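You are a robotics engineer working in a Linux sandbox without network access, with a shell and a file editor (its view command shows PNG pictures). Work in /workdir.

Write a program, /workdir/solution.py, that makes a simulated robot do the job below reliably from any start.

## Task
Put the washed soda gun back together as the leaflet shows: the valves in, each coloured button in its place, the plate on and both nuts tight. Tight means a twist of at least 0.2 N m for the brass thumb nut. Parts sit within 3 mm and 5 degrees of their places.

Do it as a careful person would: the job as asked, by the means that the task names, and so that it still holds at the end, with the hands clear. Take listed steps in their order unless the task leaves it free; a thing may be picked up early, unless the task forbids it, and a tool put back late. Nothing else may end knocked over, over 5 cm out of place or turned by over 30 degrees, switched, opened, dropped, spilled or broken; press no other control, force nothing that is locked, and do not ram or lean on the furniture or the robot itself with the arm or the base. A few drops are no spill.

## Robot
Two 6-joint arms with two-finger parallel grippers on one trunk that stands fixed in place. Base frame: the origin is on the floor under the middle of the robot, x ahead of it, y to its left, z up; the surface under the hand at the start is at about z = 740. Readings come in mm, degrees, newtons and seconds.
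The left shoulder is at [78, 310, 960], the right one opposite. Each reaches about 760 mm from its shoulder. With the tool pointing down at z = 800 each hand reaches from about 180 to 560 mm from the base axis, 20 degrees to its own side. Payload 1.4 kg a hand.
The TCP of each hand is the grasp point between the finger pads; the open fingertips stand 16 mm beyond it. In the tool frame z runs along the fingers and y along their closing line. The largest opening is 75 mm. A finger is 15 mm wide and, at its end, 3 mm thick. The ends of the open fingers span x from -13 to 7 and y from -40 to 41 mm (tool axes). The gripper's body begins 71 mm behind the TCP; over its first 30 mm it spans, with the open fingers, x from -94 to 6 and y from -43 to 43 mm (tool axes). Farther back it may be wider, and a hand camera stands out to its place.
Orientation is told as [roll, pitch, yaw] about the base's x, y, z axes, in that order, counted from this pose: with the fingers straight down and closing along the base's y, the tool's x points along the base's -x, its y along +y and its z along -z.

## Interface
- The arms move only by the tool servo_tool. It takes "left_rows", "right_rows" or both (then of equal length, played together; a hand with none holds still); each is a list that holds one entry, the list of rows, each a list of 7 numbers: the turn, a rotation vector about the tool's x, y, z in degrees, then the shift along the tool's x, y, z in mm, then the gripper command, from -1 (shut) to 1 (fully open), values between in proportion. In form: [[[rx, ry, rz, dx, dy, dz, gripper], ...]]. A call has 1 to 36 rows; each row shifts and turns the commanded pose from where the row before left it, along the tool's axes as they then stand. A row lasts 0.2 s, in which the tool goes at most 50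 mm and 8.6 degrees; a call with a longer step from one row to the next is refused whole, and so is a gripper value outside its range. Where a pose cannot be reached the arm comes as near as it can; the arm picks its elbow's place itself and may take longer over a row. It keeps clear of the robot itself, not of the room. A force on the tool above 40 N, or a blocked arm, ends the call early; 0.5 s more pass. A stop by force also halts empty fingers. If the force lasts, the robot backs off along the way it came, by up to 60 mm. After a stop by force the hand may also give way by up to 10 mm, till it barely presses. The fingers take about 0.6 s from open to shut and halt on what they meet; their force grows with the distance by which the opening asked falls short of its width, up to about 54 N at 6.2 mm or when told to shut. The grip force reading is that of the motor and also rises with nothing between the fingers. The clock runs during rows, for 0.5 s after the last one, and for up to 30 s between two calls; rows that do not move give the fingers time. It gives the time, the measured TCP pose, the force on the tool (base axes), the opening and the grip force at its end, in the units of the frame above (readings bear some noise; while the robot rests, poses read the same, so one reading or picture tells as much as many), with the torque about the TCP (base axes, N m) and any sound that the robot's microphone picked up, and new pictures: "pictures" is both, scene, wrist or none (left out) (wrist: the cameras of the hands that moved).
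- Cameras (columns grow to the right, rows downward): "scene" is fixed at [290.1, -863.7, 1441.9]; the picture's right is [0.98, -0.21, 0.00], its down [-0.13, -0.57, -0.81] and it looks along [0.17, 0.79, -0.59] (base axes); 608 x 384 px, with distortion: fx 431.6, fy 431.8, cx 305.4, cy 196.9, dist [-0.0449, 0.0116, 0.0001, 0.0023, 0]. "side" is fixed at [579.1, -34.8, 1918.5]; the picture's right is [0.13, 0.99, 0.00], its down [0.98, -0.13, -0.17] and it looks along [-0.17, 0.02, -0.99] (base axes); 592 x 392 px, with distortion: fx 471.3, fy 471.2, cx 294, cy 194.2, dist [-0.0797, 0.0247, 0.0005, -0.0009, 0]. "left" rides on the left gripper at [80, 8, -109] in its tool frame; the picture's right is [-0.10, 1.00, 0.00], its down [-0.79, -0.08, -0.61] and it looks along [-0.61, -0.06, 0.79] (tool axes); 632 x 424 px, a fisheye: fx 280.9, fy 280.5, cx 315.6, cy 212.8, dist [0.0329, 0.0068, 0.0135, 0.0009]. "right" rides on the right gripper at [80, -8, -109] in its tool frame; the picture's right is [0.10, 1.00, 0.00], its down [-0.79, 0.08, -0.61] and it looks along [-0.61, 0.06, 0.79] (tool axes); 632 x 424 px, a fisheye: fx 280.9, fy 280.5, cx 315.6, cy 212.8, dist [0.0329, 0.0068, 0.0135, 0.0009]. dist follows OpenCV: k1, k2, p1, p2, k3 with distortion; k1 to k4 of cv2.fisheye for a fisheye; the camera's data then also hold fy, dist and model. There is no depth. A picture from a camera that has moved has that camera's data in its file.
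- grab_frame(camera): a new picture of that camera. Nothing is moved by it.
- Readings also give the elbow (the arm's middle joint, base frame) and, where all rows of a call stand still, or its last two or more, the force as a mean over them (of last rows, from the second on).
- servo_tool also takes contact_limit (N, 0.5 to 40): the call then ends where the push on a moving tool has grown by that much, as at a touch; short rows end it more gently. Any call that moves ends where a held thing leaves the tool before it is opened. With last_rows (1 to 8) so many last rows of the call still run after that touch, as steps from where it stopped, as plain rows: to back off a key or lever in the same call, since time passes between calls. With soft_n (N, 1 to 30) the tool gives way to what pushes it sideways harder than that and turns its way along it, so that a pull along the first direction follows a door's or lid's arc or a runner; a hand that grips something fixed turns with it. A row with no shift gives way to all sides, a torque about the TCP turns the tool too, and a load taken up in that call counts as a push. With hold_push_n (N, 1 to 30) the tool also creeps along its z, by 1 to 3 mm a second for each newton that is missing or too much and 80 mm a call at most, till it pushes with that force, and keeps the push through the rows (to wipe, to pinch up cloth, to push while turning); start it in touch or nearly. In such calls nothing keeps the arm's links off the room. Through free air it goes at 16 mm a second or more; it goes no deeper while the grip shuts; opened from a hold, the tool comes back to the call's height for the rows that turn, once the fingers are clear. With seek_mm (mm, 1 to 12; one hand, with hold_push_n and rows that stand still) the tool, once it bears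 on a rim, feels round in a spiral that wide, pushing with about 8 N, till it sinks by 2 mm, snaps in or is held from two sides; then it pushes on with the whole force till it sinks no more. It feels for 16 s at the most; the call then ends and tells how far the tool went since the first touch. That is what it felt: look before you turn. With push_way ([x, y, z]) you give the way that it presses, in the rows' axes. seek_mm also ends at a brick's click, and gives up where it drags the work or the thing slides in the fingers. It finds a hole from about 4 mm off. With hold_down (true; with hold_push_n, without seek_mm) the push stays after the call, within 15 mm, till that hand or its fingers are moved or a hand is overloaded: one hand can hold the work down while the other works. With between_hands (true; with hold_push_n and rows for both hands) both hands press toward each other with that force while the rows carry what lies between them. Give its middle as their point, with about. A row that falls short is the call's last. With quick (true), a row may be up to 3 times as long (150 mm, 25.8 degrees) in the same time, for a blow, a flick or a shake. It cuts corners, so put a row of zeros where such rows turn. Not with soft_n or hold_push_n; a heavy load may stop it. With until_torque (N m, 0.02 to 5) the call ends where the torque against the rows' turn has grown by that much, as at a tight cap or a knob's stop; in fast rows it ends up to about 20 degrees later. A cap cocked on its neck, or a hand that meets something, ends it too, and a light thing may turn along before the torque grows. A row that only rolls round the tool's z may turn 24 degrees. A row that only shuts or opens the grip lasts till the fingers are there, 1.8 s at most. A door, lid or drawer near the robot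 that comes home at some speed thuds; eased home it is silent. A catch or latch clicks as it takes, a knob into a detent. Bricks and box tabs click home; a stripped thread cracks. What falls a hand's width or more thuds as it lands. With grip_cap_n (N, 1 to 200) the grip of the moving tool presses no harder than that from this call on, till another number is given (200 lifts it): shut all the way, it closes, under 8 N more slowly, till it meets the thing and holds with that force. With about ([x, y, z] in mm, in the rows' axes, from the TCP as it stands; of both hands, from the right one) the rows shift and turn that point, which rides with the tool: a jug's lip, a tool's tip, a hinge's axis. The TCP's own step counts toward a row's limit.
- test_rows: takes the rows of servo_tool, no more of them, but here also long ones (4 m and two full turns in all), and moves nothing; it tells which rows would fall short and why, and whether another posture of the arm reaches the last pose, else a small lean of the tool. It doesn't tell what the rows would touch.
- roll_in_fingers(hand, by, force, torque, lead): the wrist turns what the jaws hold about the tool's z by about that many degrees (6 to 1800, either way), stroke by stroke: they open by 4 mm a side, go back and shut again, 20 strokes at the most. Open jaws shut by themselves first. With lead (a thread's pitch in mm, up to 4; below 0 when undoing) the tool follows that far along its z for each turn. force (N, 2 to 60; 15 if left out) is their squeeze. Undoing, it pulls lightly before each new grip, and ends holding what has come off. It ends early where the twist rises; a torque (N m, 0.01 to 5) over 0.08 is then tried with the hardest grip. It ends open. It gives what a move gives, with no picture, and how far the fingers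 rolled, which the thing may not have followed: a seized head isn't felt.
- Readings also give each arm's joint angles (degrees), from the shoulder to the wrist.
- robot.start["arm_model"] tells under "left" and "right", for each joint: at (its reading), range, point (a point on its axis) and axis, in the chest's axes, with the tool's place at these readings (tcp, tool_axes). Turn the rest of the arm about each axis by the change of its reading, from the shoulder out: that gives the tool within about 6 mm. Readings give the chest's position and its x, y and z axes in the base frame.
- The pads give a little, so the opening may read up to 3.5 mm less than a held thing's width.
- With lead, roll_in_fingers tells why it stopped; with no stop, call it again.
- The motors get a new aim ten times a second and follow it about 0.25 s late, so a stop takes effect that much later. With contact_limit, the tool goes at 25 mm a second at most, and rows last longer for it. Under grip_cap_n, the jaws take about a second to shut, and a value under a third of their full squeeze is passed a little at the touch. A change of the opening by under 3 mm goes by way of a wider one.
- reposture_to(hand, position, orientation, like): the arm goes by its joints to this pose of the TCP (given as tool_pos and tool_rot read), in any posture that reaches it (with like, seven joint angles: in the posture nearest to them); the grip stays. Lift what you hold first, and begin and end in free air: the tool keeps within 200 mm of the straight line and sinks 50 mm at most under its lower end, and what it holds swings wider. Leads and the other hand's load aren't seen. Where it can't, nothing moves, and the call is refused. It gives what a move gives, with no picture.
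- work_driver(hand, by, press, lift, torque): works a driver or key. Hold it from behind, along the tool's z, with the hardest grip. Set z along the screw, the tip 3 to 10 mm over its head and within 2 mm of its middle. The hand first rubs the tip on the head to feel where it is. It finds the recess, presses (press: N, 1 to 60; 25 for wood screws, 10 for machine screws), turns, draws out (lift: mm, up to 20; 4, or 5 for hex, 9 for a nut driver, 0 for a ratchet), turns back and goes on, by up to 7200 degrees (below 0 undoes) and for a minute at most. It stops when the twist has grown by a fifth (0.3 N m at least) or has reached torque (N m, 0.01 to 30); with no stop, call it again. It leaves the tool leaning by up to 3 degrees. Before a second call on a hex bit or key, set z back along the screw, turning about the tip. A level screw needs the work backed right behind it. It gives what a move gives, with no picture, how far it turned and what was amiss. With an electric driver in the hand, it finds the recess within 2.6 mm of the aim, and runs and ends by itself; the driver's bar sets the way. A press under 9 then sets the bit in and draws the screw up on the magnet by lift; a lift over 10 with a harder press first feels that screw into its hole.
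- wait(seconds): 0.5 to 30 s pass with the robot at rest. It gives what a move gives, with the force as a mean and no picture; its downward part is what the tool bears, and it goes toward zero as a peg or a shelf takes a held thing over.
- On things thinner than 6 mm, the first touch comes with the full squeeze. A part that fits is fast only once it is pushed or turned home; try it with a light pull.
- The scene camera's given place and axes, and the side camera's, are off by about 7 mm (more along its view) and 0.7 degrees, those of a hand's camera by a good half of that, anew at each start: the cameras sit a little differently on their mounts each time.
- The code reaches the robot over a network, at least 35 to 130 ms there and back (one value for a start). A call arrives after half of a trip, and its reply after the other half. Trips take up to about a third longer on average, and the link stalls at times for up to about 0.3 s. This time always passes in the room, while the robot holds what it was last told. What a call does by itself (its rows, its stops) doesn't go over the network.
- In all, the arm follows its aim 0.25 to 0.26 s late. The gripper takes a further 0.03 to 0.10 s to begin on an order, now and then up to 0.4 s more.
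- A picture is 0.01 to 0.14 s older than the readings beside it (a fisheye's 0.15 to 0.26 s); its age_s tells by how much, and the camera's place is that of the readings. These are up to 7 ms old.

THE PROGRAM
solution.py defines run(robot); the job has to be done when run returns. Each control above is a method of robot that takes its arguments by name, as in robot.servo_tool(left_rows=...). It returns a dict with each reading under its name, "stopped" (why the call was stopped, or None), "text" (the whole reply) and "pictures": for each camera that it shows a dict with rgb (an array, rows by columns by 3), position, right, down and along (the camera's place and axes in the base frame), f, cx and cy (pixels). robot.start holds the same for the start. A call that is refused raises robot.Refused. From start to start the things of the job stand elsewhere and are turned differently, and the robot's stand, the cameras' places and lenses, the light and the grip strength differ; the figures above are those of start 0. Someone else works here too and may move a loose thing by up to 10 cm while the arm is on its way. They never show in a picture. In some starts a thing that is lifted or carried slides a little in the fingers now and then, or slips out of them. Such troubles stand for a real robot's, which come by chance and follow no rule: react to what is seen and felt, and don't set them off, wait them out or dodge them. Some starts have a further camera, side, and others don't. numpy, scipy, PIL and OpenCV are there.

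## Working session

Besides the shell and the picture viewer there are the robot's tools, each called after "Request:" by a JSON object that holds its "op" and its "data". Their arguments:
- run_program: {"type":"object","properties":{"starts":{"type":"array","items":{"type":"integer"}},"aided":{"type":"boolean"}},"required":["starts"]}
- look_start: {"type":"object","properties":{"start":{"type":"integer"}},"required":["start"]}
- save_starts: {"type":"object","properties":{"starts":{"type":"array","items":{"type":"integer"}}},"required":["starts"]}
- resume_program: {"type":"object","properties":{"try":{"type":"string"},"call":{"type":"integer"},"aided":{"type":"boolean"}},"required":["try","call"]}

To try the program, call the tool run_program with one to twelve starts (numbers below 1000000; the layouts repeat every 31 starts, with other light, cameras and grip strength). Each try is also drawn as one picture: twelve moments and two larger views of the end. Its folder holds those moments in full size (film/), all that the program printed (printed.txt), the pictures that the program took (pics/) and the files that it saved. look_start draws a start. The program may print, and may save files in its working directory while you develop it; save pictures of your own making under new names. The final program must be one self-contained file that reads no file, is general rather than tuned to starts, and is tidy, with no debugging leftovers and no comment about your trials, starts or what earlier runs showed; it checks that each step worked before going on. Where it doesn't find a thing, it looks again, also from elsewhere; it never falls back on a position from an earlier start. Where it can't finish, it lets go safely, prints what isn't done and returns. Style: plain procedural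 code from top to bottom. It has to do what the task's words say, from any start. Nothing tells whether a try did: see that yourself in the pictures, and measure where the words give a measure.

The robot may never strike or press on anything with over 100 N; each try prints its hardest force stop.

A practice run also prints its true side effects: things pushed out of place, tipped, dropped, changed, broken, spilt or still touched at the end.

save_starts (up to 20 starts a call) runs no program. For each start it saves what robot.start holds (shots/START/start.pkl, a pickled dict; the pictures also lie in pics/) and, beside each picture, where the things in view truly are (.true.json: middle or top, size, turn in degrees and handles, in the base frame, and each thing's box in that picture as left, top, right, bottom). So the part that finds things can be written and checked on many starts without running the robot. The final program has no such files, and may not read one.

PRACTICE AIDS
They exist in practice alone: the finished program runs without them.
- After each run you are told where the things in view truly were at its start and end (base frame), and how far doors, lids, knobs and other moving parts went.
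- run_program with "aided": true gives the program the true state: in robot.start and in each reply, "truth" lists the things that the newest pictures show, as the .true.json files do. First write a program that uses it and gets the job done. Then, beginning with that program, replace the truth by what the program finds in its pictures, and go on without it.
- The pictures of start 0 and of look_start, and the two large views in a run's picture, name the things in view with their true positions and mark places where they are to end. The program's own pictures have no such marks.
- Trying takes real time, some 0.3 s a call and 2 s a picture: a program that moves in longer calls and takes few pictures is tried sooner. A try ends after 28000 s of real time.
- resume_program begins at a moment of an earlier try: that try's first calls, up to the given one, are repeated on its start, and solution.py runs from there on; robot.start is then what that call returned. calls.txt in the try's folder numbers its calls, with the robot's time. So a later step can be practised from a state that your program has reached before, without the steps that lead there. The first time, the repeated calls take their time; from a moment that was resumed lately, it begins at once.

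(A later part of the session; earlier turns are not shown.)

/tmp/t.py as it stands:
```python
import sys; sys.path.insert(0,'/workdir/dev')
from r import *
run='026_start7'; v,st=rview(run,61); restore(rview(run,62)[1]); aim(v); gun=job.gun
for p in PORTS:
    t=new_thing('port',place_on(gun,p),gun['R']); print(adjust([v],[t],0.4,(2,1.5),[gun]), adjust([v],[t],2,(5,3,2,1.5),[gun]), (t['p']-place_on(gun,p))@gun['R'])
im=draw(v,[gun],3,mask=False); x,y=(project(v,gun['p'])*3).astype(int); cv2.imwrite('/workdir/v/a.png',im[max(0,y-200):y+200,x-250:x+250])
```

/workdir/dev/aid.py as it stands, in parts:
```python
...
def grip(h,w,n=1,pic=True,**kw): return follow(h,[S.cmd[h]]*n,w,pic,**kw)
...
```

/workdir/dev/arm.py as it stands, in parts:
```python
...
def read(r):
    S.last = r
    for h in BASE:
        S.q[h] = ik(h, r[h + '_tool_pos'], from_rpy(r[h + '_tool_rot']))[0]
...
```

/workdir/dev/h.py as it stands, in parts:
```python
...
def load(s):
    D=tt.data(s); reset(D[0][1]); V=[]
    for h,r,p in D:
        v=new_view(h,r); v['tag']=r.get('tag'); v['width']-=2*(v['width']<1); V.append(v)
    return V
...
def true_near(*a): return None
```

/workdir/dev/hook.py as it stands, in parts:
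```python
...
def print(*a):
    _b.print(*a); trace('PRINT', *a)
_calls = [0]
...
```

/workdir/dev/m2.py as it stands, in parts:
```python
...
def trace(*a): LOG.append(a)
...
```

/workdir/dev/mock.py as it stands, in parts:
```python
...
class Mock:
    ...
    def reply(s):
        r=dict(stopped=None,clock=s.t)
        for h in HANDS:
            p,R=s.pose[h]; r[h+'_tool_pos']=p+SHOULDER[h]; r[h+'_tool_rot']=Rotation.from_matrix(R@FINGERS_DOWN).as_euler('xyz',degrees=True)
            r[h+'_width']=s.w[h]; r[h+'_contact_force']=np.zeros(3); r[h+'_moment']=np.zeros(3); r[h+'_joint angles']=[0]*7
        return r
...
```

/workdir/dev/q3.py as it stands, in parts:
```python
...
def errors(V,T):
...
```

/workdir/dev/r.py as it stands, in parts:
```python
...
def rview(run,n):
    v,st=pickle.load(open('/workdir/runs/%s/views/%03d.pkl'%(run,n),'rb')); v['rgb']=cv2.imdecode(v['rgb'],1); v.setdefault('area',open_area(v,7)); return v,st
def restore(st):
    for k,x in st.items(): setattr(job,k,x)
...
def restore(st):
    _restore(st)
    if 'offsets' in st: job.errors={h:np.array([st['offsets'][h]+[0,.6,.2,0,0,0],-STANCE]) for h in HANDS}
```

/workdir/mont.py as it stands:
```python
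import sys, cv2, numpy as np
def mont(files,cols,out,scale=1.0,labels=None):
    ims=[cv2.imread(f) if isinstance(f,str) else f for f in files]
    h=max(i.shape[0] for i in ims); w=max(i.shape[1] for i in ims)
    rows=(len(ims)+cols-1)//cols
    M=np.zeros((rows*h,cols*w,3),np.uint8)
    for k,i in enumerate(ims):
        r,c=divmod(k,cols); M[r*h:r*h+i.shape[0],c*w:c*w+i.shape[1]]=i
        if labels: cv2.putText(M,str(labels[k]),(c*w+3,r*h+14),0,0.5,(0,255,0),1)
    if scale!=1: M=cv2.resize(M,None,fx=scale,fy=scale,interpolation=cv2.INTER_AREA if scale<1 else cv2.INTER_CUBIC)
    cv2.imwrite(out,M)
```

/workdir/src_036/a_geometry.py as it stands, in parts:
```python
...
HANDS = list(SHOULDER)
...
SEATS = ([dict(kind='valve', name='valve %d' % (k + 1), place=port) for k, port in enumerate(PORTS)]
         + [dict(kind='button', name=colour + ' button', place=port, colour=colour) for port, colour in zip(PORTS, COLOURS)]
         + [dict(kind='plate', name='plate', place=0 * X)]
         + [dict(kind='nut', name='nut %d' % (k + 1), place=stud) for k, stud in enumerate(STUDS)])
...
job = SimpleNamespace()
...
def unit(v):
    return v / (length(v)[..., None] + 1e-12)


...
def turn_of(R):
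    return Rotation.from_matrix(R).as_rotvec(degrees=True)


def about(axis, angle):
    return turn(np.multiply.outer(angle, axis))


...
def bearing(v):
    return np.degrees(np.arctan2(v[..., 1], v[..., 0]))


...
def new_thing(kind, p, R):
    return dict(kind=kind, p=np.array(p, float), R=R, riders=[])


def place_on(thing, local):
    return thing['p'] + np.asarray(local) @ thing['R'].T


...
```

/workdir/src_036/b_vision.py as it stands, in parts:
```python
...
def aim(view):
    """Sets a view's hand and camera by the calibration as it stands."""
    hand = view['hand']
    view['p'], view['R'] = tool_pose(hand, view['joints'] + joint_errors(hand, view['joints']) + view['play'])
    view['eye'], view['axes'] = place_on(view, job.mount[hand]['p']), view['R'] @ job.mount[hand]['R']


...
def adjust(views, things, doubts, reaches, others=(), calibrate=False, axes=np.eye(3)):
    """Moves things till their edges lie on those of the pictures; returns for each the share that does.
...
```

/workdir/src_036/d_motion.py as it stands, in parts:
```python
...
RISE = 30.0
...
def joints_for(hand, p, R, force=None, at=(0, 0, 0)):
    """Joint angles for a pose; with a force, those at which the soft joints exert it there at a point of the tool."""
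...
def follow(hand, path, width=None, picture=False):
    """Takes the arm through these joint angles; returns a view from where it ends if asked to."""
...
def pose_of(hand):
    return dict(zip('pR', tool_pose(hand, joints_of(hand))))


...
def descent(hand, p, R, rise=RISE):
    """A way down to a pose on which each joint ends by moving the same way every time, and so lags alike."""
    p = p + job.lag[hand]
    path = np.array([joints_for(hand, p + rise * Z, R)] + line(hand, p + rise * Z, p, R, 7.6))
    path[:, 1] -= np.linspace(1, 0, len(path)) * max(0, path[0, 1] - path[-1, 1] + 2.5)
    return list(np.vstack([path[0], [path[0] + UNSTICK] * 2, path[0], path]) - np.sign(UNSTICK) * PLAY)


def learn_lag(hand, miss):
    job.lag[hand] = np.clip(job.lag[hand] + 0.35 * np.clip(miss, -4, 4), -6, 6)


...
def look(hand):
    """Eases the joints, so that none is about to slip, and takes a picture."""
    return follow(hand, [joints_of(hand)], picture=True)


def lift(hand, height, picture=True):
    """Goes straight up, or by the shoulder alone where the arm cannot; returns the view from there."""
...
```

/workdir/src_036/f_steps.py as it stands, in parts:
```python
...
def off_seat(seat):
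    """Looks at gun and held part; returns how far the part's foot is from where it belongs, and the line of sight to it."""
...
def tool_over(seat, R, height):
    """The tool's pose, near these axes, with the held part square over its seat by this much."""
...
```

```bash
mkdir -p /tmp/o; cd /workdir/dev; cat h.py | head -30; cat > g1.py <<'EOF'
from r import *
import re,sys
from multiprocessing import Pool
def seqs(run):
    L=[l for l in open('/workdir/runs/%s/log.txt'%run) if ' spot ' not in l]
    out=[];on=False;views=[]
    for i,l in enumerate(L):
        if 'FIT plate' in l: on=True
        if 'STEP nut' in l: on=False
        if not on: continue
        m=re.search(r'view (\d+)',l)
        if m: views.append(int(m[1]))
        if ' put ' in l: out.append([views[-2],views[-1],views[-1]+1,False])
        if ' seated ' in l and out: out[-1][3]=True
    return out
def rel(gun,plate):
    d=(plate['p']-gun['p'])@gun['R']; return np.r_[d[:2],(bearing(plate['R'][:,0]@gun['R'])+90)%180-90]
def cp(g): return dict(g,riders=[dict(r) for r in g['riders']])
def one(run):
    res=[]
    for A,B,C,ok in seqs(run):
        vA,sA=rview(run,A); vB,sB=rview(run,B); vC,sC=rview(run,C); sD=rview(run,C+1)[1]
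        restore(sC)
        for v in (vA,vB,vC): aim(v)
        pl=lambda v,s: new_thing('plate',place_on(v,s['grip']['p']),v['R']@s['grip']['R'])
        pA,pB,pC=pl(vA,sB),pl(vB,sC),pl(vC,sD)
        g0=sA['gun']; gA=sB['gun']
        gB=cp(gA); shB=adjust([vB],[gB],[3,3,.5,.1,.1,2],(7,5,3.5,2.5,2,1.5),[pB])[0]
        gC=cp(gA); shC=adjust([vC],[gC],[3,3,.5,.1,.1,2],(7,5,3.5,2.5,2,1.5),[pC])[0]
        res.append('%s %3d %s z%5.1f pre %s  A %s  B %s %.2f  C %s %.2f'%(run,C,'ok' if ok else '--',pC['p'][2]-gA['p'][2],*[np.array2string(rel(g,pC),formatter={'float':lambda x:'%5.1f'%x}) for g in (g0,gA,gB)],shB,np.array2string(rel(gC,pC),formatter={'float':lambda x:'%5.1f'%x}),shC))
    return res
if __name__=='__main__':
    runs=sorted(os.path.basename(d) for d in glob.glob('/workdir/runs/03[456]_*'))
    with Pool(8) as P:
        for r in P.map(one,runs): print('\n'.join(r))
EOF
nproc; time python g1.py
```

```text
import os, sys, glob, pickle, json, time; sys.path.insert(0,'/workdir/dev'); sys.path.insert(0,'/workdir')
for f in sorted(glob.glob('/workdir/src/[a-f]_*.py')): exec(compile(open(f).read(),f,'exec'))
from mont import mont
import t as tt
np.set_printoptions(precision=2,suppress=True,linewidth=170)
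cv2.setNumThreads(1)
def reset(start):
    job.errors={h:np.zeros((2,6)) for h in HANDS}; job.mount={}
    for h in HANDS:
        pic=start['pictures'][h]; p,R=arm_pose(read_joints(start,h)); p=p+SHOULDER[h]
        job.mount[h]=dict(p=(pic['position']-p)@R,R=R.T@turn(turn_of(np.array([pic['right'],pic['down'],pic['along']]).T)))
def load(s):
    D=tt.data(s); reset(D[0][1]); V=[]
    for h,r,p in D:
        v=new_view(h,r); v['tag']=r.get('tag'); v['width']-=2*(v['width']<1); V.append(v)
    return V
def draw(v,things,scale=2,others=(),mask=True):
    im=cv2.resize(v['rgb'][...,::-1],None,fx=scale,fy=scale,interpolation=cv2.INTER_CUBIC)
    B=[o for t in [*things,*others] for o in [t]+t['riders'] if o['kind'] in SOLIDS]
    for t in things:
        rows=edges_of(t,v)
        if t['kind']!='fingers': rows=rows[in_sight(v,open_area(v,2),rows[:,:3],B)]
        if not len(rows): continue
        for u in project(v,rows[:,:3]):
            x,y=np.rint((u+.5)*scale-.5).astype(int)
            if 0<=x<im.shape[1] and 0<=y<im.shape[0]: im[y:y+1+(scale<3),x:x+1+(scale<3)]=(0,255,0) if t['kind']!='button' else (255,0,255)
    if mask: cv2.drawContours(im,cv2.findContours(cv2.resize(open_area(v),None,fx=scale,fy=scale,interpolation=0),1,1)[0],-1,(0,0,255),1)
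    return im
def fingers_in(v): return new_thing('fingers',v['eye'],v['R'])
def kind_of(t): return 'valve' if 'valve' in t['name'] else 'nut' if 'nut' in t['name'] else 'button' if 'gun button' in t['name'] else 'plate' if 'plate' in t['name'] else 'gun' if 'body' in t['name'] else None
2
034_start15 153 ok z 15.8 pre [  0.0  -0.7   0.0]  A [  0.3  -1.4   0.1]  B [  0.8  -1.8   0.8] 0.43  C [ -1.7  -0.8  -0.2] 0.55
034_start16 139 ok z 15.6 pre [  0.9   0.1   0.3]  A [ -0.5  -0.3   0.3]  B [  1.3  -0.5   0.6] 0.40  C [  1.0   0.1   0.7] 0.59
034_start17 153 -- z 25.7 pre [  0.2   0.2  -0.5]  A [ -0.1  -0.5   0.1]  B [  0.4  -0.4   0.5] 0.37  C [  0.5   0.1   0.4] 0.46
034_start17 156 -- z 26.4 pre [ -0.2  -2.9   0.8]  A [  0.8  -1.4   0.1]  B [  0.9  -2.3  -0.5] 0.27  C [  0.2  -2.5   1.1] 0.45
034_start17 159 -- z 26.5 pre [ -0.1   2.0  -0.2]  A [ -0.9   0.7   0.3]  B [ -0.6   0.7   0.9] 0.36  C [ -0.4   0.9   0.9] 0.44
034_start17 162 ok z 18.1 pre [  1.7  -0.9   0.3]  A [  2.1   0.2   0.0]  B [  2.0   0.8  -0.1] 0.39  C [  2.4   0.4   1.0] 0.38
034_start19 202 ok z 13.7 pre [ -2.5   0.8   0.2]  A [ -0.5   0.5  -0.4]  B [ -0.3  -0.1  -0.9] 0.39  C [  0.6  -0.1  -0.4] 0.42
034_start23 189 ok z 16.0 pre [ -2.2   2.3  -0.1]  A [ -1.4   1.2   0.1]  B [ -3.2   0.6   0.9] 0.40  C [ -0.4   0.2   0.4] 0.59
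034_start25 177 ok z 16.6 pre [ -1.3   1.5  -0.0]  A [ -0.3   1.1   0.2]  B [  0.3   0.4  -0.2] 0.46  C [  0.3   0.1  -0.3] 0.54
034_start27 184 ok z 15.8 pre [ -1.3   0.5   0.1]  A [ -0.4   0.5   0.4]  B [ -0.5   0.4   0.1] 0.39  C [ -0.4   1.0   0.1] 0.52

034_start30 155 ok z 15.3 pre [  0.2   2.1   0.2]  A [  1.4  -0.6   0.1]  B [  0.9  -0.1   0.3] 0.52  C [  0.5   0.1  -0.2] 0.70
034_start4 179 ok z 17.8 pre [  1.2  -0.7   0.2]  A [  0.4  -0.6  -0.1]  B [  1.3  -1.5   0.5] 0.54  C [ -1.5  -0.2  -0.1] 0.39
034_start52 346 ok z 15.1 pre [ -0.9   0.9  -0.3]  A [  0.6  -0.3   0.1]  B [  2.4   0.8  -0.3] 0.50  C [ -0.9  -0.2  -0.5] 0.66

035_start35 190 ok z 17.4 pre [  0.6  -1.1   0.6]  A [  0.2  -0.9  -0.1]  B [  2.4  -1.0   0.6] 0.42  C [ -2.0  -0.2   0.1] 0.38
035_start41 184 ok z 16.8 pre [ -0.5   1.8   0.4]  A [  1.3   0.3   0.3]  B [  1.5  -0.7   0.1] 0.49  C [  1.8  -0.1   0.2] 0.41
035_start49 146 ok z 15.9 pre [  1.2   0.6   0.6]  A [  1.2   0.3   0.3]  B [  1.5   1.1   1.5] 0.41  C [ -0.0   0.4   0.3] 0.68
035_start50 189 ok z 17.5 pre [ -0.2  -1.1  -0.1]  A [ -0.6   0.6   0.0]  B [  0.6   0.1  -0.7] 0.37  C [ -0.7   0.5  -0.1] 0.27
035_start51 158 ok z 15.6 pre [ -1.0   0.4   0.8]  A [  0.7   0.0   0.1]  B [  1.6   0.8   0.1] 0.47  C [  1.5   0.1  -0.5] 0.44
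035_start55 176 ok z 17.0 pre [ -1.7  -0.2  -0.5]  A [ -0.3   0.3   0.2]  B [  0.3   0.5  -0.4] 0.55  C [ -0.2   0.3  -0.1] 0.55

035_start58 171 ok z 15.7 pre [ -1.5  -1.8   0.1]  A [ -0.4  -0.3   0.2]  B [ -0.6  -0.3   0.4] 0.44  C [ -0.4  -0.4   0.1] 0.57
035_start60 172 ok z 17.3 pre [  0.1   2.0  -0.0]  A [  0.5  -0.1   0.2]  B [  0.7   0.7   0.7] 0.46  C [ -0.9  -0.3   0.5] 0.43
035_start61 161 -- z 18.4 pre [  0.4  -0.4   0.1]  A [ -0.3  -1.7   0.1]  B [ -0.1  -0.9   0.2] 0.47  C [ -1.0  -0.5  -0.3] 0.30
035_start61 166 -- z 26.2 pre [ -2.6  -0.6   0.9]  A [ -1.2   0.0   0.3]  B [ -1.2   0.2   0.7] 0.47  C [ -2.1   1.2   0.9] 0.56
035_start61 169 -- z 25.7 pre [ -0.5  -0.1  -0.2]  A [ -0.9   1.0   0.1]  B [ -1.7   0.0   0.2] 0.53  C [ -2.0   0.2   0.4] 0.56
035_start61 172 ok z 18.1 pre [  2.1  -0.1  -0.2]  A [  1.6   0.2  -0.0]  B [  2.8  -0.7  -0.1] 0.46  C [ -0.4  -0.4  -0.2] 0.46
035_start83 273 ok z 14.8 pre [  2.2  -0.3   0.7]  A [ -0.5  -0.8   0.3]  B [ -2.5  -1.2   0.4] 0.34  C [ -0.2  -0.5  -0.2] 0.64
036_start100 142 ok z 14.3 pre [ -1.2   0.4   0.4]  A [  0.6   0.9   0.2]  B [  0.2   0.8  -0.4] 0.48  C [  1.4   0.5   0.1] 0.52
036_start101 213 ok z 15.4 pre [ -0.2  -0.8  -0.2]  A [  1.0  -1.4  -0.2]  B [ -0.7  -1.4   0.6] 0.45  C [  0.1  -0.4  -0.5] 0.62
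036_start102 164 ok z 16.1 pre [ -0.3   0.5  -0.2]  A [  0.3  -0.5   0.1]  B [  0.0  -1.4   0.5] 0.34  C [ -1.5  -0.4  -0.4] 0.50
036_start104 148 ok z 15.3 pre [ -1.6  -0.6  -0.1]  A [  0.2  -0.4   0.1]  B [ -1.1  -0.7  -0.5] 0.41  C [ -0.2   0.1  -0.2] 0.45
036_start105 151 -- z 25.2 pre [  0.7  -0.8   0.7]  A [  1.9  -0.4   0.2]  B [  2.8  -1.4  -0.1] 0.43  C [  1.9  -1.1   0.0] 0.40
036_start105 154 -- z 25.9 pre [  3.7   2.0   0.8]  A [  1.2   1.1   0.1]  B [  1.5   0.8   0.5] 0.32  C [  3.5   0.8   0.7] 0.39
036_start105 157 -- z 25.9 pre [  1.4   1.9   0.3]  A [  1.4   1.9   0.1]  B [  3.8   1.3   0.7] 0.44  C [  3.3   1.3   0.8] 0.37
036_start105 160 -- z 25.7 pre [ -1.2   0.3  -0.2]  A [ -0.7  -0.1   0.2]  B [ -1.0  -0.3   0.3] 0.36  C [  1.0  -0.3  -0.1] 0.36
036_start105 163 -- z 25.8 pre [  1.6  -0.6   0.4]  A [  1.4  -0.6   0.3]  B [ -0.2  -0.3   0.4] 0.37  C [  2.8  -0.6   0.7] 0.39
036_start105 166 -- z 25.8 pre [  0.3   0.2   0.2]  A [  0.0   0.6   0.1]  B [ -0.8   1.1  -0.3] 0.39  C [  1.6   0.5   0.6] 0.39
036_start105 169 -- z 25.0 pre [ -1.7   0.8   0.1]  A [ -1.7   0.7   0.1]  B [ -0.9   0.9   0.4] 0.31  C [ -0.1   0.2   0.3] 0.35
036_start105 172 -- z 26.2 pre [  1.4   1.4   0.1]  A [  1.6   1.2   0.1]  B [  3.8   1.2   0.7] 0.38  C [  3.0   1.0   0.8] 0.38
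036_start105 175 -- z 25.6 pre [  0.6   0.2  -0.1]  A [  0.6   0.2  -0.0]  B [  2.8  -0.3   0.3] 0.42  C [  2.4   0.3   0.5] 0.40
036_start105 178 -- z 26.0 pre [ -0.3  -1.0   0.0]  A [ -0.3  -0.8   0.1]  B [ -0.7  -0.6   0.1] 0.29  C [  1.3  -0.3   0.9] 0.42
036_start105 181 -- z 25.8 pre [  1.0  -0.2  -0.0]  A [  1.3  -0.4   0.2]  B [  2.6  -0.5   0.3] 0.35  C [  2.7  -0.4   0.6] 0.47
036_start105 184 -- z 25.9 pre [  0.3   1.1   0.2]  A [  0.3   1.1   0.1]  B [  2.2   1.0   0.4] 0.38  C [  1.8   1.0   0.5] 0.32
036_start105 187 -- z 24.8 pre [ -2.0  -0.5   0.1]  A [ -2.1  -0.5   0.0]  B [ -3.6  -0.3  -0.1] 0.35  C [ -0.5  -0.2   0.3] 0.38
036_start105 190 -- z 25.7 pre [  3.2  -0.2   0.1]  A [  3.1  -0.2   0.1]  B [  4.4  -0.8   0.6] 0.34  C [  5.4   0.3   0.6] 0.40
036_start105 193 -- z 25.7 pre [  0.1  -1.3   0.1]  A [  0.4  -1.4   0.2]  B [  2.2  -0.9   0.7] 0.37  C [  1.6  -0.9   0.7] 0.48
036_start106 215 ok z 16.8 pre [  2.1   0.2  -0.2]  A [  0.3  -0.5  -0.0]  B [  0.0  -0.4   0.6] 0.36  C [ -1.2  -0.3   0.4] 0.51
036_start107 146 ok z 17.0 pre [ -0.2   0.0   0.0]  A [ -0.8   0.4   0.1]  B [ -0.4   0.7   0.5] 0.45  C [ -0.3   0.0   0.2] 0.56
036_start119 187 -- z 24.1 pre [ -1.9   2.1  -0.1]  A [ -1.7   0.8   0.2]  B [ -0.7   1.3   1.3] 0.40  C [ -1.3   1.1   0.9] 0.37
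036_start119 190 -- z 24.4 pre [ -0.6   0.2   0.0]  A [ -0.9   0.3   0.2]  B [ -3.2   0.6   0.5] 0.45  C [ -0.9   0.3   0.8] 0.34
036_start119 193 ok z 17.8 pre [  0.2  -0.5  -0.1]  A [ -0.2  -0.4  -0.1]  B [ -1.7  -0.4   0.1] 0.47  C [  0.3  -0.5   0.3] 0.48
036_start124 199 -- z 25.2 pre [  0.4   0.7   0.8]  A [ -0.8   0.7   0.1]  B [ -0.1   0.9   0.8] 0.44  C [ -0.1   1.1   0.3] 0.54
036_start124 202 -- z 25.7 pre [ -3.3  -0.7   0.2]  A [ -0.7  -0.2   0.1]  B [ -2.5  -0.2   0.6] 0.40  C [ -1.9  -0.2   0.2] 0.52
036_start124 205 -- z 25.6 pre [ -0.7  -0.2   0.2]  A [ -0.7  -0.3  -0.0]  B [ -0.9  -0.2   0.2] 0.27  C [ -2.2  -0.1   0.3] 0.54
036_start124 208 -- z 25.5 pre [  0.8   0.7   0.2]  A [  0.9   0.7   0.1]  B [  1.8   1.1   0.4] 0.30  C [ -0.7   0.7   0.5] 0.52
036_start124 211 -- z 25.5 pre [ -0.5   0.2  -0.3]  A [ -0.6   0.3  -0.1]  B [  0.8   0.7   0.0] 0.31  C [ -2.6   0.2   0.3] 0.51
036_start124 214 -- z 25.5 pre [ -0.4   0.5   0.1]  A [ -0.6   0.3   0.2]  B [ -0.2   0.6   0.5] 0.32  C [ -1.9   0.6   0.5] 0.54
036_start124 217 ok z 19.2 pre [  1.9  -0.4  -0.1]  A [  2.2  -0.5  -0.2]  B [  4.0   0.3  -0.0] 0.28  C [  1.7  -0.7  -0.6] 0.39
036_start125 146 -- z 25.9 pre [ -1.4   0.5  -0.0]  A [ -1.1   1.8   0.3]  B [ -2.2   1.9   0.4] 0.30  C [ -2.9   0.8   0.7] 0.44
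036_start125 149 ok z 16.7 pre [ -0.4   0.4  -0.6]  A [  0.2   0.5   0.3]  B [ -2.0   0.1  -0.3] 0.34  C [  0.2   0.1  -0.8] 0.60
036_start126 164 ok z 16.0 pre [ -0.1  -0.6  -0.2]  A [  0.1  -0.3   0.1]  B [  0.5   0.0   0.8] 0.46  C [ -0.3  -0.2   0.6] 0.44
036_start129 185 ok z 16.4 pre [  0.4   0.1   0.0]  A [  0.7  -0.1   0.1]  B [  1.0  -0.4   0.5] 0.42  C [ -1.0  -0.2  -0.6] 0.49
real	0m7.150s
user	0m11.289s
sys	0m0.893s
```

```bash
cd /workdir; cat build.sh; grep -l "robot.start" dev/*.py | head -20; grep -l "resum\|STATE" dev/*.py; ls -t dev/*.py | head -20; sed -n 300,312p runs/036_start105/calls.txt | cut -c1-200
```

```text
#!/bin/bash
# build.sh [final | extra dev files...]
cd /workdir
if [ "$1" = final ]; then cat src/[a-f]_*.py | grep -v '#DEV$' > solution.py
else cat src/[a-f]_*.py dev/hook.py "$@" > solution.py; fi
python -c "import ast;ast.parse(open('solution.py').read())" && wc -l solution.py
dev/arm.py
dev/e1.py
dev/e11.py
dev/mv.py
dev/x1.py
dev/g1.py
dev/m2.py
dev/s3.py
dev/m1.py
dev/c1.py
dev/t_lr.py
dev/p9.py
dev/q7.py
dev/p7.py
dev/p8.py
dev/p6.py
dev/p5.py
dev/odd.py
dev/p4.py
dev/p3.py
dev/g3.py
dev/st5.py
dev/st4.py
dev/mock.py
dev/st3.py
300 717.3 s servo_tool
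301 718.5 s servo_tool
302 720.5 s servo_tool
303 726.1 s servo_tool
304 729.1 s servo_tool
305 730.3 s servo_tool
306 733.2 s servo_tool
307 734.3 s servo_tool
308 735.6 s servo_tool
309 738.7 s servo_tool
310 741.6 s servo_tool
311 742.8 s servo_tool
312 745.7 s servo_tool
```

```bash
cd /workdir; grep -l "def run(robot)" dev/*.py; cat dev/cap.py; for f in $(grep -l "def run(robot)" dev/*.py | xargs ls -t | head -4); do echo "== $f"; head -30 $f; done
```

```text
dev/cap.py
dev/e1.py
dev/e10.py
dev/e4.py
dev/e5.py
dev/e6.py
dev/e7.py
dev/e8.py
dev/e9.py
dev/odd.py
dev/short.py
dev/x1.py
dev/x2.py
dev/x3.py
dev/x4.py
dev/x_fine.py

class Enough(Exception): pass
def fit(seat): raise Enough
_drag = drag_gun
def drag_gun(*a):
    if job.drags > 2: raise Enough
    return _drag(*a)
_run = run
def run(robot):
    try: _run(robot)
    except Enough: print('capped', len(job.gun['riders']))
== dev/odd.py

class Enough(Exception): pass
_fit = fit
def fit(seat):
    for _ in range(8):
        odd = [part for part in job.loose if part is not job.plate and not plan_seating(part, next(s for s in SEATS if s['kind'] == part['kind']))[1]]
        trace('ODD', [(part['kind'], part['p'].round().tolist(), round(tilt_of(part))) for part in odd])
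        odd = [part for part in odd if tilt_of(part) > 15 or from_shoulders(part['p']).min() > 600]
        if not odd: raise Enough
        relay(max(odd, key=lambda part: from_shoulders(part['p']).min()))
    raise Enough
_run = run
def run(robot):
    try: _run(robot)
    except Enough: print('capped', len(job.gun['riders']))
== dev/cap.py

class Enough(Exception): pass
def fit(seat): raise Enough
_drag = drag_gun
def drag_gun(*a):
    if job.drags > 2: raise Enough
    return _drag(*a)
_run = run
def run(robot):
    try: _run(robot)
    except Enough: print('capped', len(job.gun['riders']))
== dev/x4.py
def run(robot):
    begin(robot)
    def rows(R,h='left'):
        r=robot.servo_tool(**{h+'_rows':[R]},pictures='none'); return np.array(r[h+'_tool_pos']),np.array(r[h+'_tool_rot'])
    def canon():
        return rows([[0,0,-5,0,-10,0,1],[0,0,0,0,0,0,1],[0,0,0,0,10,0,1],[0,0,5,0,0,0,1],[0,0,0,0,0,0,1]][::1])
    def canon():
        return rows([[0,0,0,0,-10,0,1],[0,0,-5,0,0,0,1],[0,0,0,0,0,0,1],[0,0,5,0,0,0,1],[0,0,0,0,10,0,1],[0,0,0,0,0,0,1]])
    print('start',*canon(),*canon())
    for k in range(10): rows([[0,0,0.0149,0,0,0,1]]*36)
    print('rz .0149 x360 = 5.36',*canon())
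    for k in range(10): rows([[0,0,-0.0049,0,0,0,1]]*36)
    print('rz -.0049 x360 = -1.76',*canon())
    for k in range(10): rows([[0,0,0,0,-0.149,0,1]]*36)
    print('dy -.149 x360 = -53.6',*canon())
    for k in range(10): rows([[0,0,0,0,-0.049,0,1]]*36)
    print('dy -.049 x360 = -17.6',*canon())
    for k in range(10): rows([[0,0,0,0,0.051,0,1]]*36)
    print('dy .051 x360 = 18.4',*canon())
== dev/e1.py
from ed import *
# --- geometry: holes in the plate
sub('a', '''    hidden[point[outside(solids[solid], start[crossed] + within[..., None] * way[point, 0]).min(0) < -0.3]] = True
    return hidden
''', '''    hidden[point[outside(solids[solid], start[crossed] + within[..., None] * way[point, 0]).min(0) < -0.3]] = True
    if thing['kind'] == 'plate':
        faces = start + (middle[..., 2:] + np.multiply.outer([-1, 1], span[..., 2:])) * way
        hidden &= length((faces - PORTS)[..., :2]).max(0).min(1) > 8
    return hidden
''')
sub('a', '''RACK_HOLES =''', '''SEATS = ([dict(kind='valve', name='valve %d' % (k + 1), place=port) for k, port in enumerate(PORTS)]
         + [dict(kind='button', name=colour + ' button', place=port, colour=colour) for port, colour in zip(PORTS, COLOURS)]
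         + [dict(kind='plate', name='plate', place=0 * X)]
         + [dict(kind='nut', name='nut %d' % (k + 1), place=stud) for k, stud in enumerate(STUDS)])
RACK_HOLES =''')
# --- motion
sub('d', "path.append(joints if room > 1 else", "path.append(joints if room > 6 else")
# --- plan
sub('e', "SEATS = {'valve': (-3, 16.5)", "SEATING = {'valve': (-3, 16.5)")
put('e', 'pose_costs', '''
def pose_costs(hand, p, R, width, things, headroom=40):
    """How awkward each of these poses is to come down to; infinite where it cannot be done."""
    room = np.minimum(joints_at(hand, p, R)[1], joints_at(hand, p + headroom * Z, R)[1])
    costs, fine = np.full(len(p), np.inf), np.flatnonzero(room > 3)
    balls = hand_balls(hand, width)
    for rise in (0, RISE / 2, RISE):
        crowd = crowding(balls, p[fine] + rise * Z, R[fine], things)
        costs[fine] = np.where(crowd < 0.72, (costs[fine] if rise else 8 / room[fine]) + crowd ** 2, np.inf)
        fine = fine[crowd < 0.72]
    return costs
```

```bash
cd /workdir/dev; cat > mkres.py <<'EOF'
# mkres.py run view body.py -> /tmp/o/res.py (restores job state, then runs experiment(robot))
import sys,pickle,base64
run,n,body=sys.argv[1],int(sys.argv[2]),sys.argv[3]
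v,st=pickle.load(open('/workdir/runs/%s/views/%03d.pkl'%(run,n),'rb'))
print('call',st['call'])
open('/tmp/o/res.py','w').write('''
import base64 as _b64
def run(robot):
    st=_pickle.loads(_b64.b64decode(%r))
    _calls[0]=st.pop('call')
    for k,x in st.items(): setattr(job,k,x)
    job.robot,job.reply,job.hand,job.failed_grips,job.failed_pulls,job.overviews,job.aimed_at=robot,robot.start,%r,[],[],2,[]
    job.stand=new_thing('stand',900*Z,np.eye(3)); job.stand['p'][0]=max(job.errors[h][1,0] for h in HANDS); job.focus=job.gun['p']
    for r in job.gun['riders']: r['seat']=next(s for s in SEATS if s['name']==r['seat']['name'])
    experiment(robot)
'''%(base64.b64encode(pickle.dumps(st)),v['hand'])+open(body).read())
EOF
cat > x5.py <<'EOF'

def wriggle(p, R, amp, push, sweep):
    hand = job.grip['hand']
    start, middle, way = pose_of(hand), p + R @ job.grip['p'], unit(R[:, 0] * [1, 1, 0])
    for along in sweep:
        for a in (amp, -amp):
            follow(hand, [joints_for(hand, middle + about(Z, b) @ (p - middle) + along * way + job.lag[hand], about(Z, b) @ R, -push * Z) for b in (0, a / 2, a)])
            now = pose_of(hand); t = turn_of(now['R'] @ start['R'].T)
            trace('WR', along, a, (place_on(now, job.grip['p']) - place_on(start, job.grip['p'])) @ job.gun['R'], t @ job.gun['R'], job.reply[hand + '_contact_force'])
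        if now['p'][2] < start['p'][2] - 4:
            return True
    return False

def experiment(robot):
    seat = SEATS[12]; hand = job.grip['hand']; R0 = pose_of(hand)['R']
    for k, (d, amp, push) in enumerate([((0, 0, 0), 4, 2), ((0, 0, 0), 4, 2), ((0, 0, 1), 4, 2), ((1.5, 1, 0), 4, 2), ((-5, 0, -1), 4, 2), ((-2, 2, 0), 4, 2), ((-2, -2, 1), 4, 2), ((0, 0, 0), 6, 0), ((1.5, 1, 0), 6, 0), ((-2, 2, 0), 6, 0), ((-2, -2, 1), 6, 0)]):
        p, R = tool_over(seat, R0, 11)
        middle = p + R @ job.grip['p']
        p, R = middle + about(Z, d[2]) @ (p - middle) + job.gun['R'] @ [d[0], d[1], 0], about(Z, d[2]) @ R
        follow(hand, descent(hand, p, R, RISE + 5))
        learn_lag(hand, (p - pose_of(hand)['p']) * [1, 1, 0])
        off, sight = off_seat(seat)
        trace('TRIAL', k, d, amp, push, off)
        if off[2] > 15:
            trace('RESULT', wriggle(p, R, amp, push, (0, 3, 6, 9, 3, 0, -3, -6, -9)))
            trace('AFTER', off_seat(seat)[0])
        lift(hand, 22, False)
    trace('END', true_near(look(hand), 'gun', p))
EOF
python mkres.py 036_start105 150 x5.py; cd ..; ./build.sh /tmp/o/res.py
```

```text
call 305
2147 solution.py
```

Request:
{"op": "resume_program", "data": {"try": "036_start105", "call": 305, "aided": true}}

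```text
start 105: the program ran to its end; ended at 1022 s after 227 calls; force stops 0; side effects: sg plate is still touched; picture: runs/037_start105/film.png
truly, at the start (base frame, mm): soda gun body middle [588.0, 7.0, 802.0], turned 20.0 degrees; gun valve middle [568.0, 175.0, 763.0], turned -1.0 degrees; blue gun button middle [390.0, -197.0, 758.0], turned 127.0 degrees; gun valve middle [491.0, 369.0, 753.0], turned -135.0 degrees; brown gun button middle [255.0, -79.0, 748.0], turned -52.0 degrees; gun valve middle [343.0, 280.0, 763.0], turned -21.0 degrees; yellow gun button middle [410.0, -44.0, 758.0], turned -165.0 degrees; gun valve middle [278.0, 110.0, 763.0], turned -54.0 degrees; green gun button middle [338.0, -251.0, 758.0], turned -27.0 degrees; gun valve middle [385.0, 1.0, 763.0], turned 153.0 degrees; red gun button middle [416.0, 41.0, 758.0], turned -50.0 degrees; gun valve middle [601.0, 260.0, 753.0], turned 160.0 degrees; orange gun button middle [432.0, -138.0, 758.0], turned 153.0 degrees; button plate middle [350.0, 155.0, 761.0], turned -90.0 degrees; brass thumb nut middle [282.0, -238.0, 761.0], turned -45.0 degrees; brass thumb nut middle [393.0, -370.0, 751.0], turned -125.0 degrees
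truly, at the end (base frame, mm): soda gun body middle [455.0, 3.0, 805.0], turned -1.0 degrees; gun valve middle [427.0, -11.0, 834.0], turned -28.0 degrees; blue gun button middle [400.0, 18.0, 847.0], turned 144.0 degrees; gun valve middle [399.0, -11.0, 834.0], turned 180.0 degrees; brown gun button middle [428.0, 17.0, 847.0], turned -123.0 degrees; gun valve middle [400.0, 18.0, 834.0], turned -54.0 degrees; yellow gun button middle [456.0, 17.0, 847.0], turned -135.0 degrees; gun valve middle [428.0, 17.0, 834.0], turned -33.0 degrees; green gun button middle [399.0, -11.0, 847.0], turned 18.0 degrees; gun valve middle [456.0, 17.0, 834.0], turned 161.0 degrees; red gun button middle [443.0, 4.0, 847.0], turned -44.0 degrees; gun valve middle [456.0, -12.0, 834.0], turned 105.0 degrees; orange gun button middle [476.0, 15.0, 847.0], turned 154.0 degrees; button plate middle [429.0, 2.0, 884.0], turned -2.0 degrees; brass thumb nut middle [282.0, -238.0, 761.0], turned -45.0 degrees; brass thumb nut middle [393.0, -370.0, 751.0], turned -125.0 degrees
```

```bash
cd /workdir; grep -E 'TRIAL|RESULT|AFTER|END|WR|PRINT' runs/037_start105/log.txt | cut -c1-170 | awk '/TRIAL/{n=0} {n++; if (n<8 || !/WR/) print}' | head -120
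```

```text
734/2 TRIAL 0 (0, 0, 0) 4 2 [ 1.8   0.11 18.62]
736/2 WR 0 4 [-0.26 -1.09 -0.58] [-0.39 -0.15  3.1 ] [-1.4, 1.9, 2.5]
737/2 WR 0 -4 [ 0.96 -2.35 -0.56] [-0.58 -0.31 -2.97] [2.0, -2.7, 5.7]
738/2 WR 3 4 [ 0.32 -2.18 -0.72] [-0.96 -0.54  3.13] [-1.5, 1.2, 3.0]
739/2 WR 3 -4 [ 0.42 -1.25 -0.54] [-0.42 -0.72 -3.32] [-1.2, -0.3, 3.0]
741/2 WR 6 4 [-0.13 -3.1  -0.31] [-1.05 -0.84  3.1 ] [2.1, -1.1, 4.3]
742/2 WR 6 -4 [-0.64 -3.55 -0.29] [-1.19 -0.97 -2.74] [2.0, -2.2, 5.9]
756/2 RESULT False
757/2 AFTER [ 1.62 -0.94 15.83]
762/3 TRIAL 1 (0, 0, 0) 4 2 [ 0.65 -0.32 18.45]
764/3 WR 0 4 [ 0.01  1.62 -1.01] [ 0.38 -0.06  2.61] [-2.7, 2.5, 2.0]
765/3 WR 0 -4 [ 0.61 -0.56 -3.28] [-0.38  0.08 -2.01] [0.9, -2.1, 3.7]
766/3 WR 3 4 [ 0.05 -1.33 -3.38] [-0.29 -0.09  0.02] [2.4, 0.3, 3.5]
767/3 WR 3 -4 [-0.32 -1.66 -3.67] [-0.39 -0.32 -2.11] [-3.6, 1.4, 1.8]
769/3 WR 6 4 [ 0.25 -0.92 -3.15] [-0.3  -0.69  0.12] [3.7, -1.5, 3.5]
770/3 WR 6 -4 [-0.94 -1.97 -3.15] [-0.4  -0.81 -2.11] [2.7, -2.9, 3.5]
784/3 RESULT False
785/3 AFTER [ 1.77 -0.21 15.77]
790/4 TRIAL 2 (0, 0, 1) 4 2 [ 0.92  1.52 18.35]
792/4 WR 0 4 [-0.49  0.08 -0.71] [ 0.19 -0.05  2.66] [-1.5, 2.1, 4.2]
793/4 WR 0 -4 [ 0.22 -2.4  -3.  ] [-0.37  0.07 -2.81] [3.0, -2.0, 4.6]
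794/4 WR 3 4 [-0.93 -3.01 -3.22] [ 0.01 -0.2  -0.7 ] [-0.4, 1.7, 0.8]
796/4 WR 3 -4 [-1.21 -3.36 -3.2 ] [-0.19 -0.33 -2.76] [-0.5, -1.3, 3.6]
797/4 WR 6 4 [-1.68 -3.34 -3.5 ] [-0.18 -0.5  -0.65] [1.4, 1.4, 2.1]
798/4 WR 6 -4 [-1.88 -3.3  -3.38] [-0.38 -0.52 -2.71] [1.6, -2.3, 4.4]
812/4 RESULT False
813/4 AFTER [ 1.6  -0.32 16.02]
818/4 TRIAL 3 (1.5, 1, 0) 4 2 [ 1.46  1.53 18.88]
820/4 WR 0 4 [ 0.51 -0.9  -0.68] [-0.29  0.03  2.74] [0.6, -0.1, 3.4]
821/4 WR 0 -4 [ 0.6  -1.58 -0.81] [-0.09  0.05 -3.33] [-3.4, 1.5, 4.0]
823/4 WR 3 4 [ 0.33 -1.49 -0.88] [-0.29 -0.06  2.84] [1.3, -0.6, 5.2]
824/4 WR 3 -4 [ 0.34 -2.68 -0.57] [-0.67 -0.22 -3.18] [0.2, -0.6, 4.3]
825/4 WR 6 4 [-1.08 -0.74 -1.17] [-0.08 -0.65  2.98] [0.6, -0.2, 3.6]
826/4 WR 6 -4 [-1.92 -3.35 -3.76] [-0.86 -0.31 -2.12] [0.6, -0.6, 1.5]
831/5 RESULT True
832/5 AFTER [ 0.14 -0.8  15.58]
837/5 TRIAL 4 (-5, 0, -1) 4 2 [-3.74  1.33 18.74]
839/5 WR 0 4 [-0.08 -0.43 -0.9 ] [-0.   -0.05  3.01] [-1.6, 3.4, 3.1]
840/5 WR 0 -4 [ 0.43 -3.58 -0.39] [-0.57 -0.12 -3.46] [2.2, -2.3, 6.0]
841/5 WR 3 4 [-0.31 -0.84 -0.78] [-0.09 -0.45  2.98] [-0.5, 2.1, 4.4]
842/5 WR 3 -4 [ 0.03 -3.46 -0.65] [-0.6  -0.71 -3.06] [0.4, -0.8, 3.8]
844/5 WR 6 4 [-0.94 -1.18 -0.94] [-0.38 -0.85  3.1 ] [-4.2, 2.9, 2.4]
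845/5 WR 6 -4 [-0.84 -2.18 -0.87] [-0.03 -0.93 -3.31] [-0.2, -0.7, 2.9]
859/5 RESULT False
860/6 AFTER [ 1.54 -0.84 16.01]
865/6 TRIAL 5 (-2, 2, 0) 4 2 [-0.68  2.91 18.58]
867/6 WR 0 4 [-0.07 -2.19 -0.68] [-0.48 -0.06  3.18] [-0.1, 0.6, 2.8]
868/6 WR 0 -4 [ 1.31 -3.86 -3.63] [-1.05 -0.4  -1.89] [-0.9, 0.8, 2.8]
869/6 WR 3 4 [ 0.5  -4.08 -3.93] [-0.76 -0.88  0.19] [-2.4, 1.8, 0.6]
870/6 WR 3 -4 [ 0.71 -4.22 -3.82] [-0.87 -1.   -1.84] [1.0, -2.4, 4.2]
872/6 WR 6 4 [-0.64 -4.49 -3.62] [-0.76 -1.28  0.08] [0.0, 1.5, 0.2]
873/6 WR 6 -4 [-0.74 -4.92 -3.62] [-0.78 -1.3  -2.02] [-0.2, -0.5, 2.6]
877/6 RESULT True
879/6 AFTER [ 0.27 -1.15 15.28]
884/7 TRIAL 6 (-2, -2, 1) 4 2 [-2.32 -1.8  18.64]
885/7 WR 0 4 [ 0.01  0.54 -0.79] [ 0.   -0.06  2.41] [-0.9, 0.9, 4.5]
886/7 WR 0 -4 [ 1.11  0.22 -0.59] [ 0.   -0.05 -3.41] [-0.9, -0.9, 4.1]
888/7 WR 3 4 [-0.05 -0.58 -0.27] [-0.37 -0.27  3.1 ] [0.2, -0.8, 4.5]
889/7 WR 3 -4 [ 0.36 -1.66 -0.27] [-0.38 -0.34 -3.51] [0.9, -0.5, 4.1]
890/7 WR 6 4 [-0.79 -0.68 -0.65] [-0.35 -0.67  3.  ] [-1.6, 1.2, 4.1]
891/7 WR 6 -4 [-0.58 -1.33 -0.65] [-0.38 -0.74 -3.12] [0.6, 0.2, 3.4]
905/7 RESULT False
907/7 AFTER [ 1.59 -0.77 16.02]
912/8 TRIAL 7 (0, 0, 0) 6 0 [ 0.65  0.2  18.05]
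913/8 WR 0 6 [ 0.41  3.03 -0.29] [ 0.48 -0.21  4.44] [1.1, 1.1, 1.5]
914/8 WR 0 -6 [ 0.15 -2.1  -2.48] [-0.47 -0.13 -2.44] [-1.1, -0.7, 1.7]
916/8 WR 3 6 [ 0.33 -1.57 -2.58] [ 0.01 -0.59 -0.  ] [2.2, 1.3, 0.1]
917/8 WR 3 -6 [ 0.53 -1.58 -2.45] [-0.48 -0.62 -2.24] [2.3, -3.6, 2.1]
918/8 WR 6 6 [-0.93 -1.84 -2.65] [-0.37 -0.89 -0.01] [1.2, 1.0, -0.1]
919/8 WR 6 -6 [-1.55 -1.93 -2.43] [-0.67 -0.82 -2.29] [2.5, -3.6, 2.2]
933/8 RESULT False
934/8 AFTER [ 1.58 -0.54 15.6 ]
940/9 TRIAL 8 (1.5, 1, 0) 6 0 [ 1.88  1.84 18.56]
941/9 WR 0 6 [-0.29 -0.98 -0.38] [-0.29 -0.04  5.24] [-2.1, 2.0, 0.6]
943/9 WR 0 -6 [ 1.43 -4.66 -0.06] [-1.15 -0.13 -5.39] [2.4, -1.8, 3.4]
944/9 WR 3 6 [ 0.02 -2.15 -0.33] [-0.64 -0.65  4.74] [0.6, 0.1, 2.3]
945/9 WR 3 -6 [ 0.9  -1.72  0.03] [-0.3  -0.66 -5.39] [1.8, -0.9, 1.8]
946/9 WR 6 6 [-2.19  0.89 -0.56] [ 0.13 -0.81  5.04] [-1.6, 1.9, 0.0]
947/9 WR 6 -6 [-1.41 -3.87 -1.92] [-0.97 -1.01 -2.25] [1.0, -2.1, 1.5]
962/9 RESULT False
963/9 AFTER [ 1.07 -0.27 16.46]
968/9 TRIAL 9 (-2, 2, 0) 6 0 [-1.63  2.62 18.56]
970/9 WR 0 6 [ 0.31 -1.07 -0.08] [-0.19 -0.03  5.07] [-2.2, 2.0, 0.5]
971/9 WR 0 -6 [ 2.31 -4.66 -1.25] [-0.96 -0.42 -2.34] [1.1, -2.1, 1.1]
972/9 WR 3 6 [ 1.98 -3.83 -2.95] [-0.47 -0.79  0.08] [1.2, 0.7, -0.3]
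973/9 WR 3 -6 [ 1.4  -4.61 -3.04] [-0.77 -0.91 -2.3 ] [1.0, -1.1, 1.9]
974/9 WR 6 6 [ 0.23 -4.4  -3.66] [-0.27 -1.09  0.02] [-0.9, 2.6, -0.3]
976/9 WR 6 -6 [ 0.33 -4.58 -3.55] [-0.58 -1.11 -2.25] [-1.2, 0.6, -0.2]
990/10 RESULT False
991/10 AFTER [ 1.49 -0.87 16.14]
996/10 TRIAL 10 (-2, -2, 1) 6 0 [-2.48 -0.29 18.8 ]
998/10 WR 0 6 [ 0.41 -1.84 -0.56] [-0.57 -0.07  4.98] [-1.6, 2.2, 0.7]
999/10 WR 0 -6 [ 2.   -2.21 -1.08] [-0.28 -0.45 -3.68] [1.0, -1.1, 2.7]
1000/10 WR 3 6 [ 1.85 -1.08 -2.99] [ 0.21 -0.7  -0.96] [0.3, 2.3, -0.2]
1001/10 WR 3 -6 [ 0.96 -1.95 -3.68] [-0.09 -0.74 -3.33] [-2.1, 0.9, 1.8]
1002/10 WR 6 6 [ 1.3  -1.51 -3.47] [ 0.02 -1.   -1.01] [4.8, 0.2, 1.4]
1004/10 WR 6 -6 [ 0.69 -2.25 -3.47] [-0.09 -0.94 -3.34] [1.1, -2.0, 2.0]
1018/10 RESULT False
1019/11 AFTER [ 1.36 -0.76 15.84]
1022/11 END ('soda g', [455.0, 3.0, 805.0], 'tilt', 0, 'yaw', -1.0)
```

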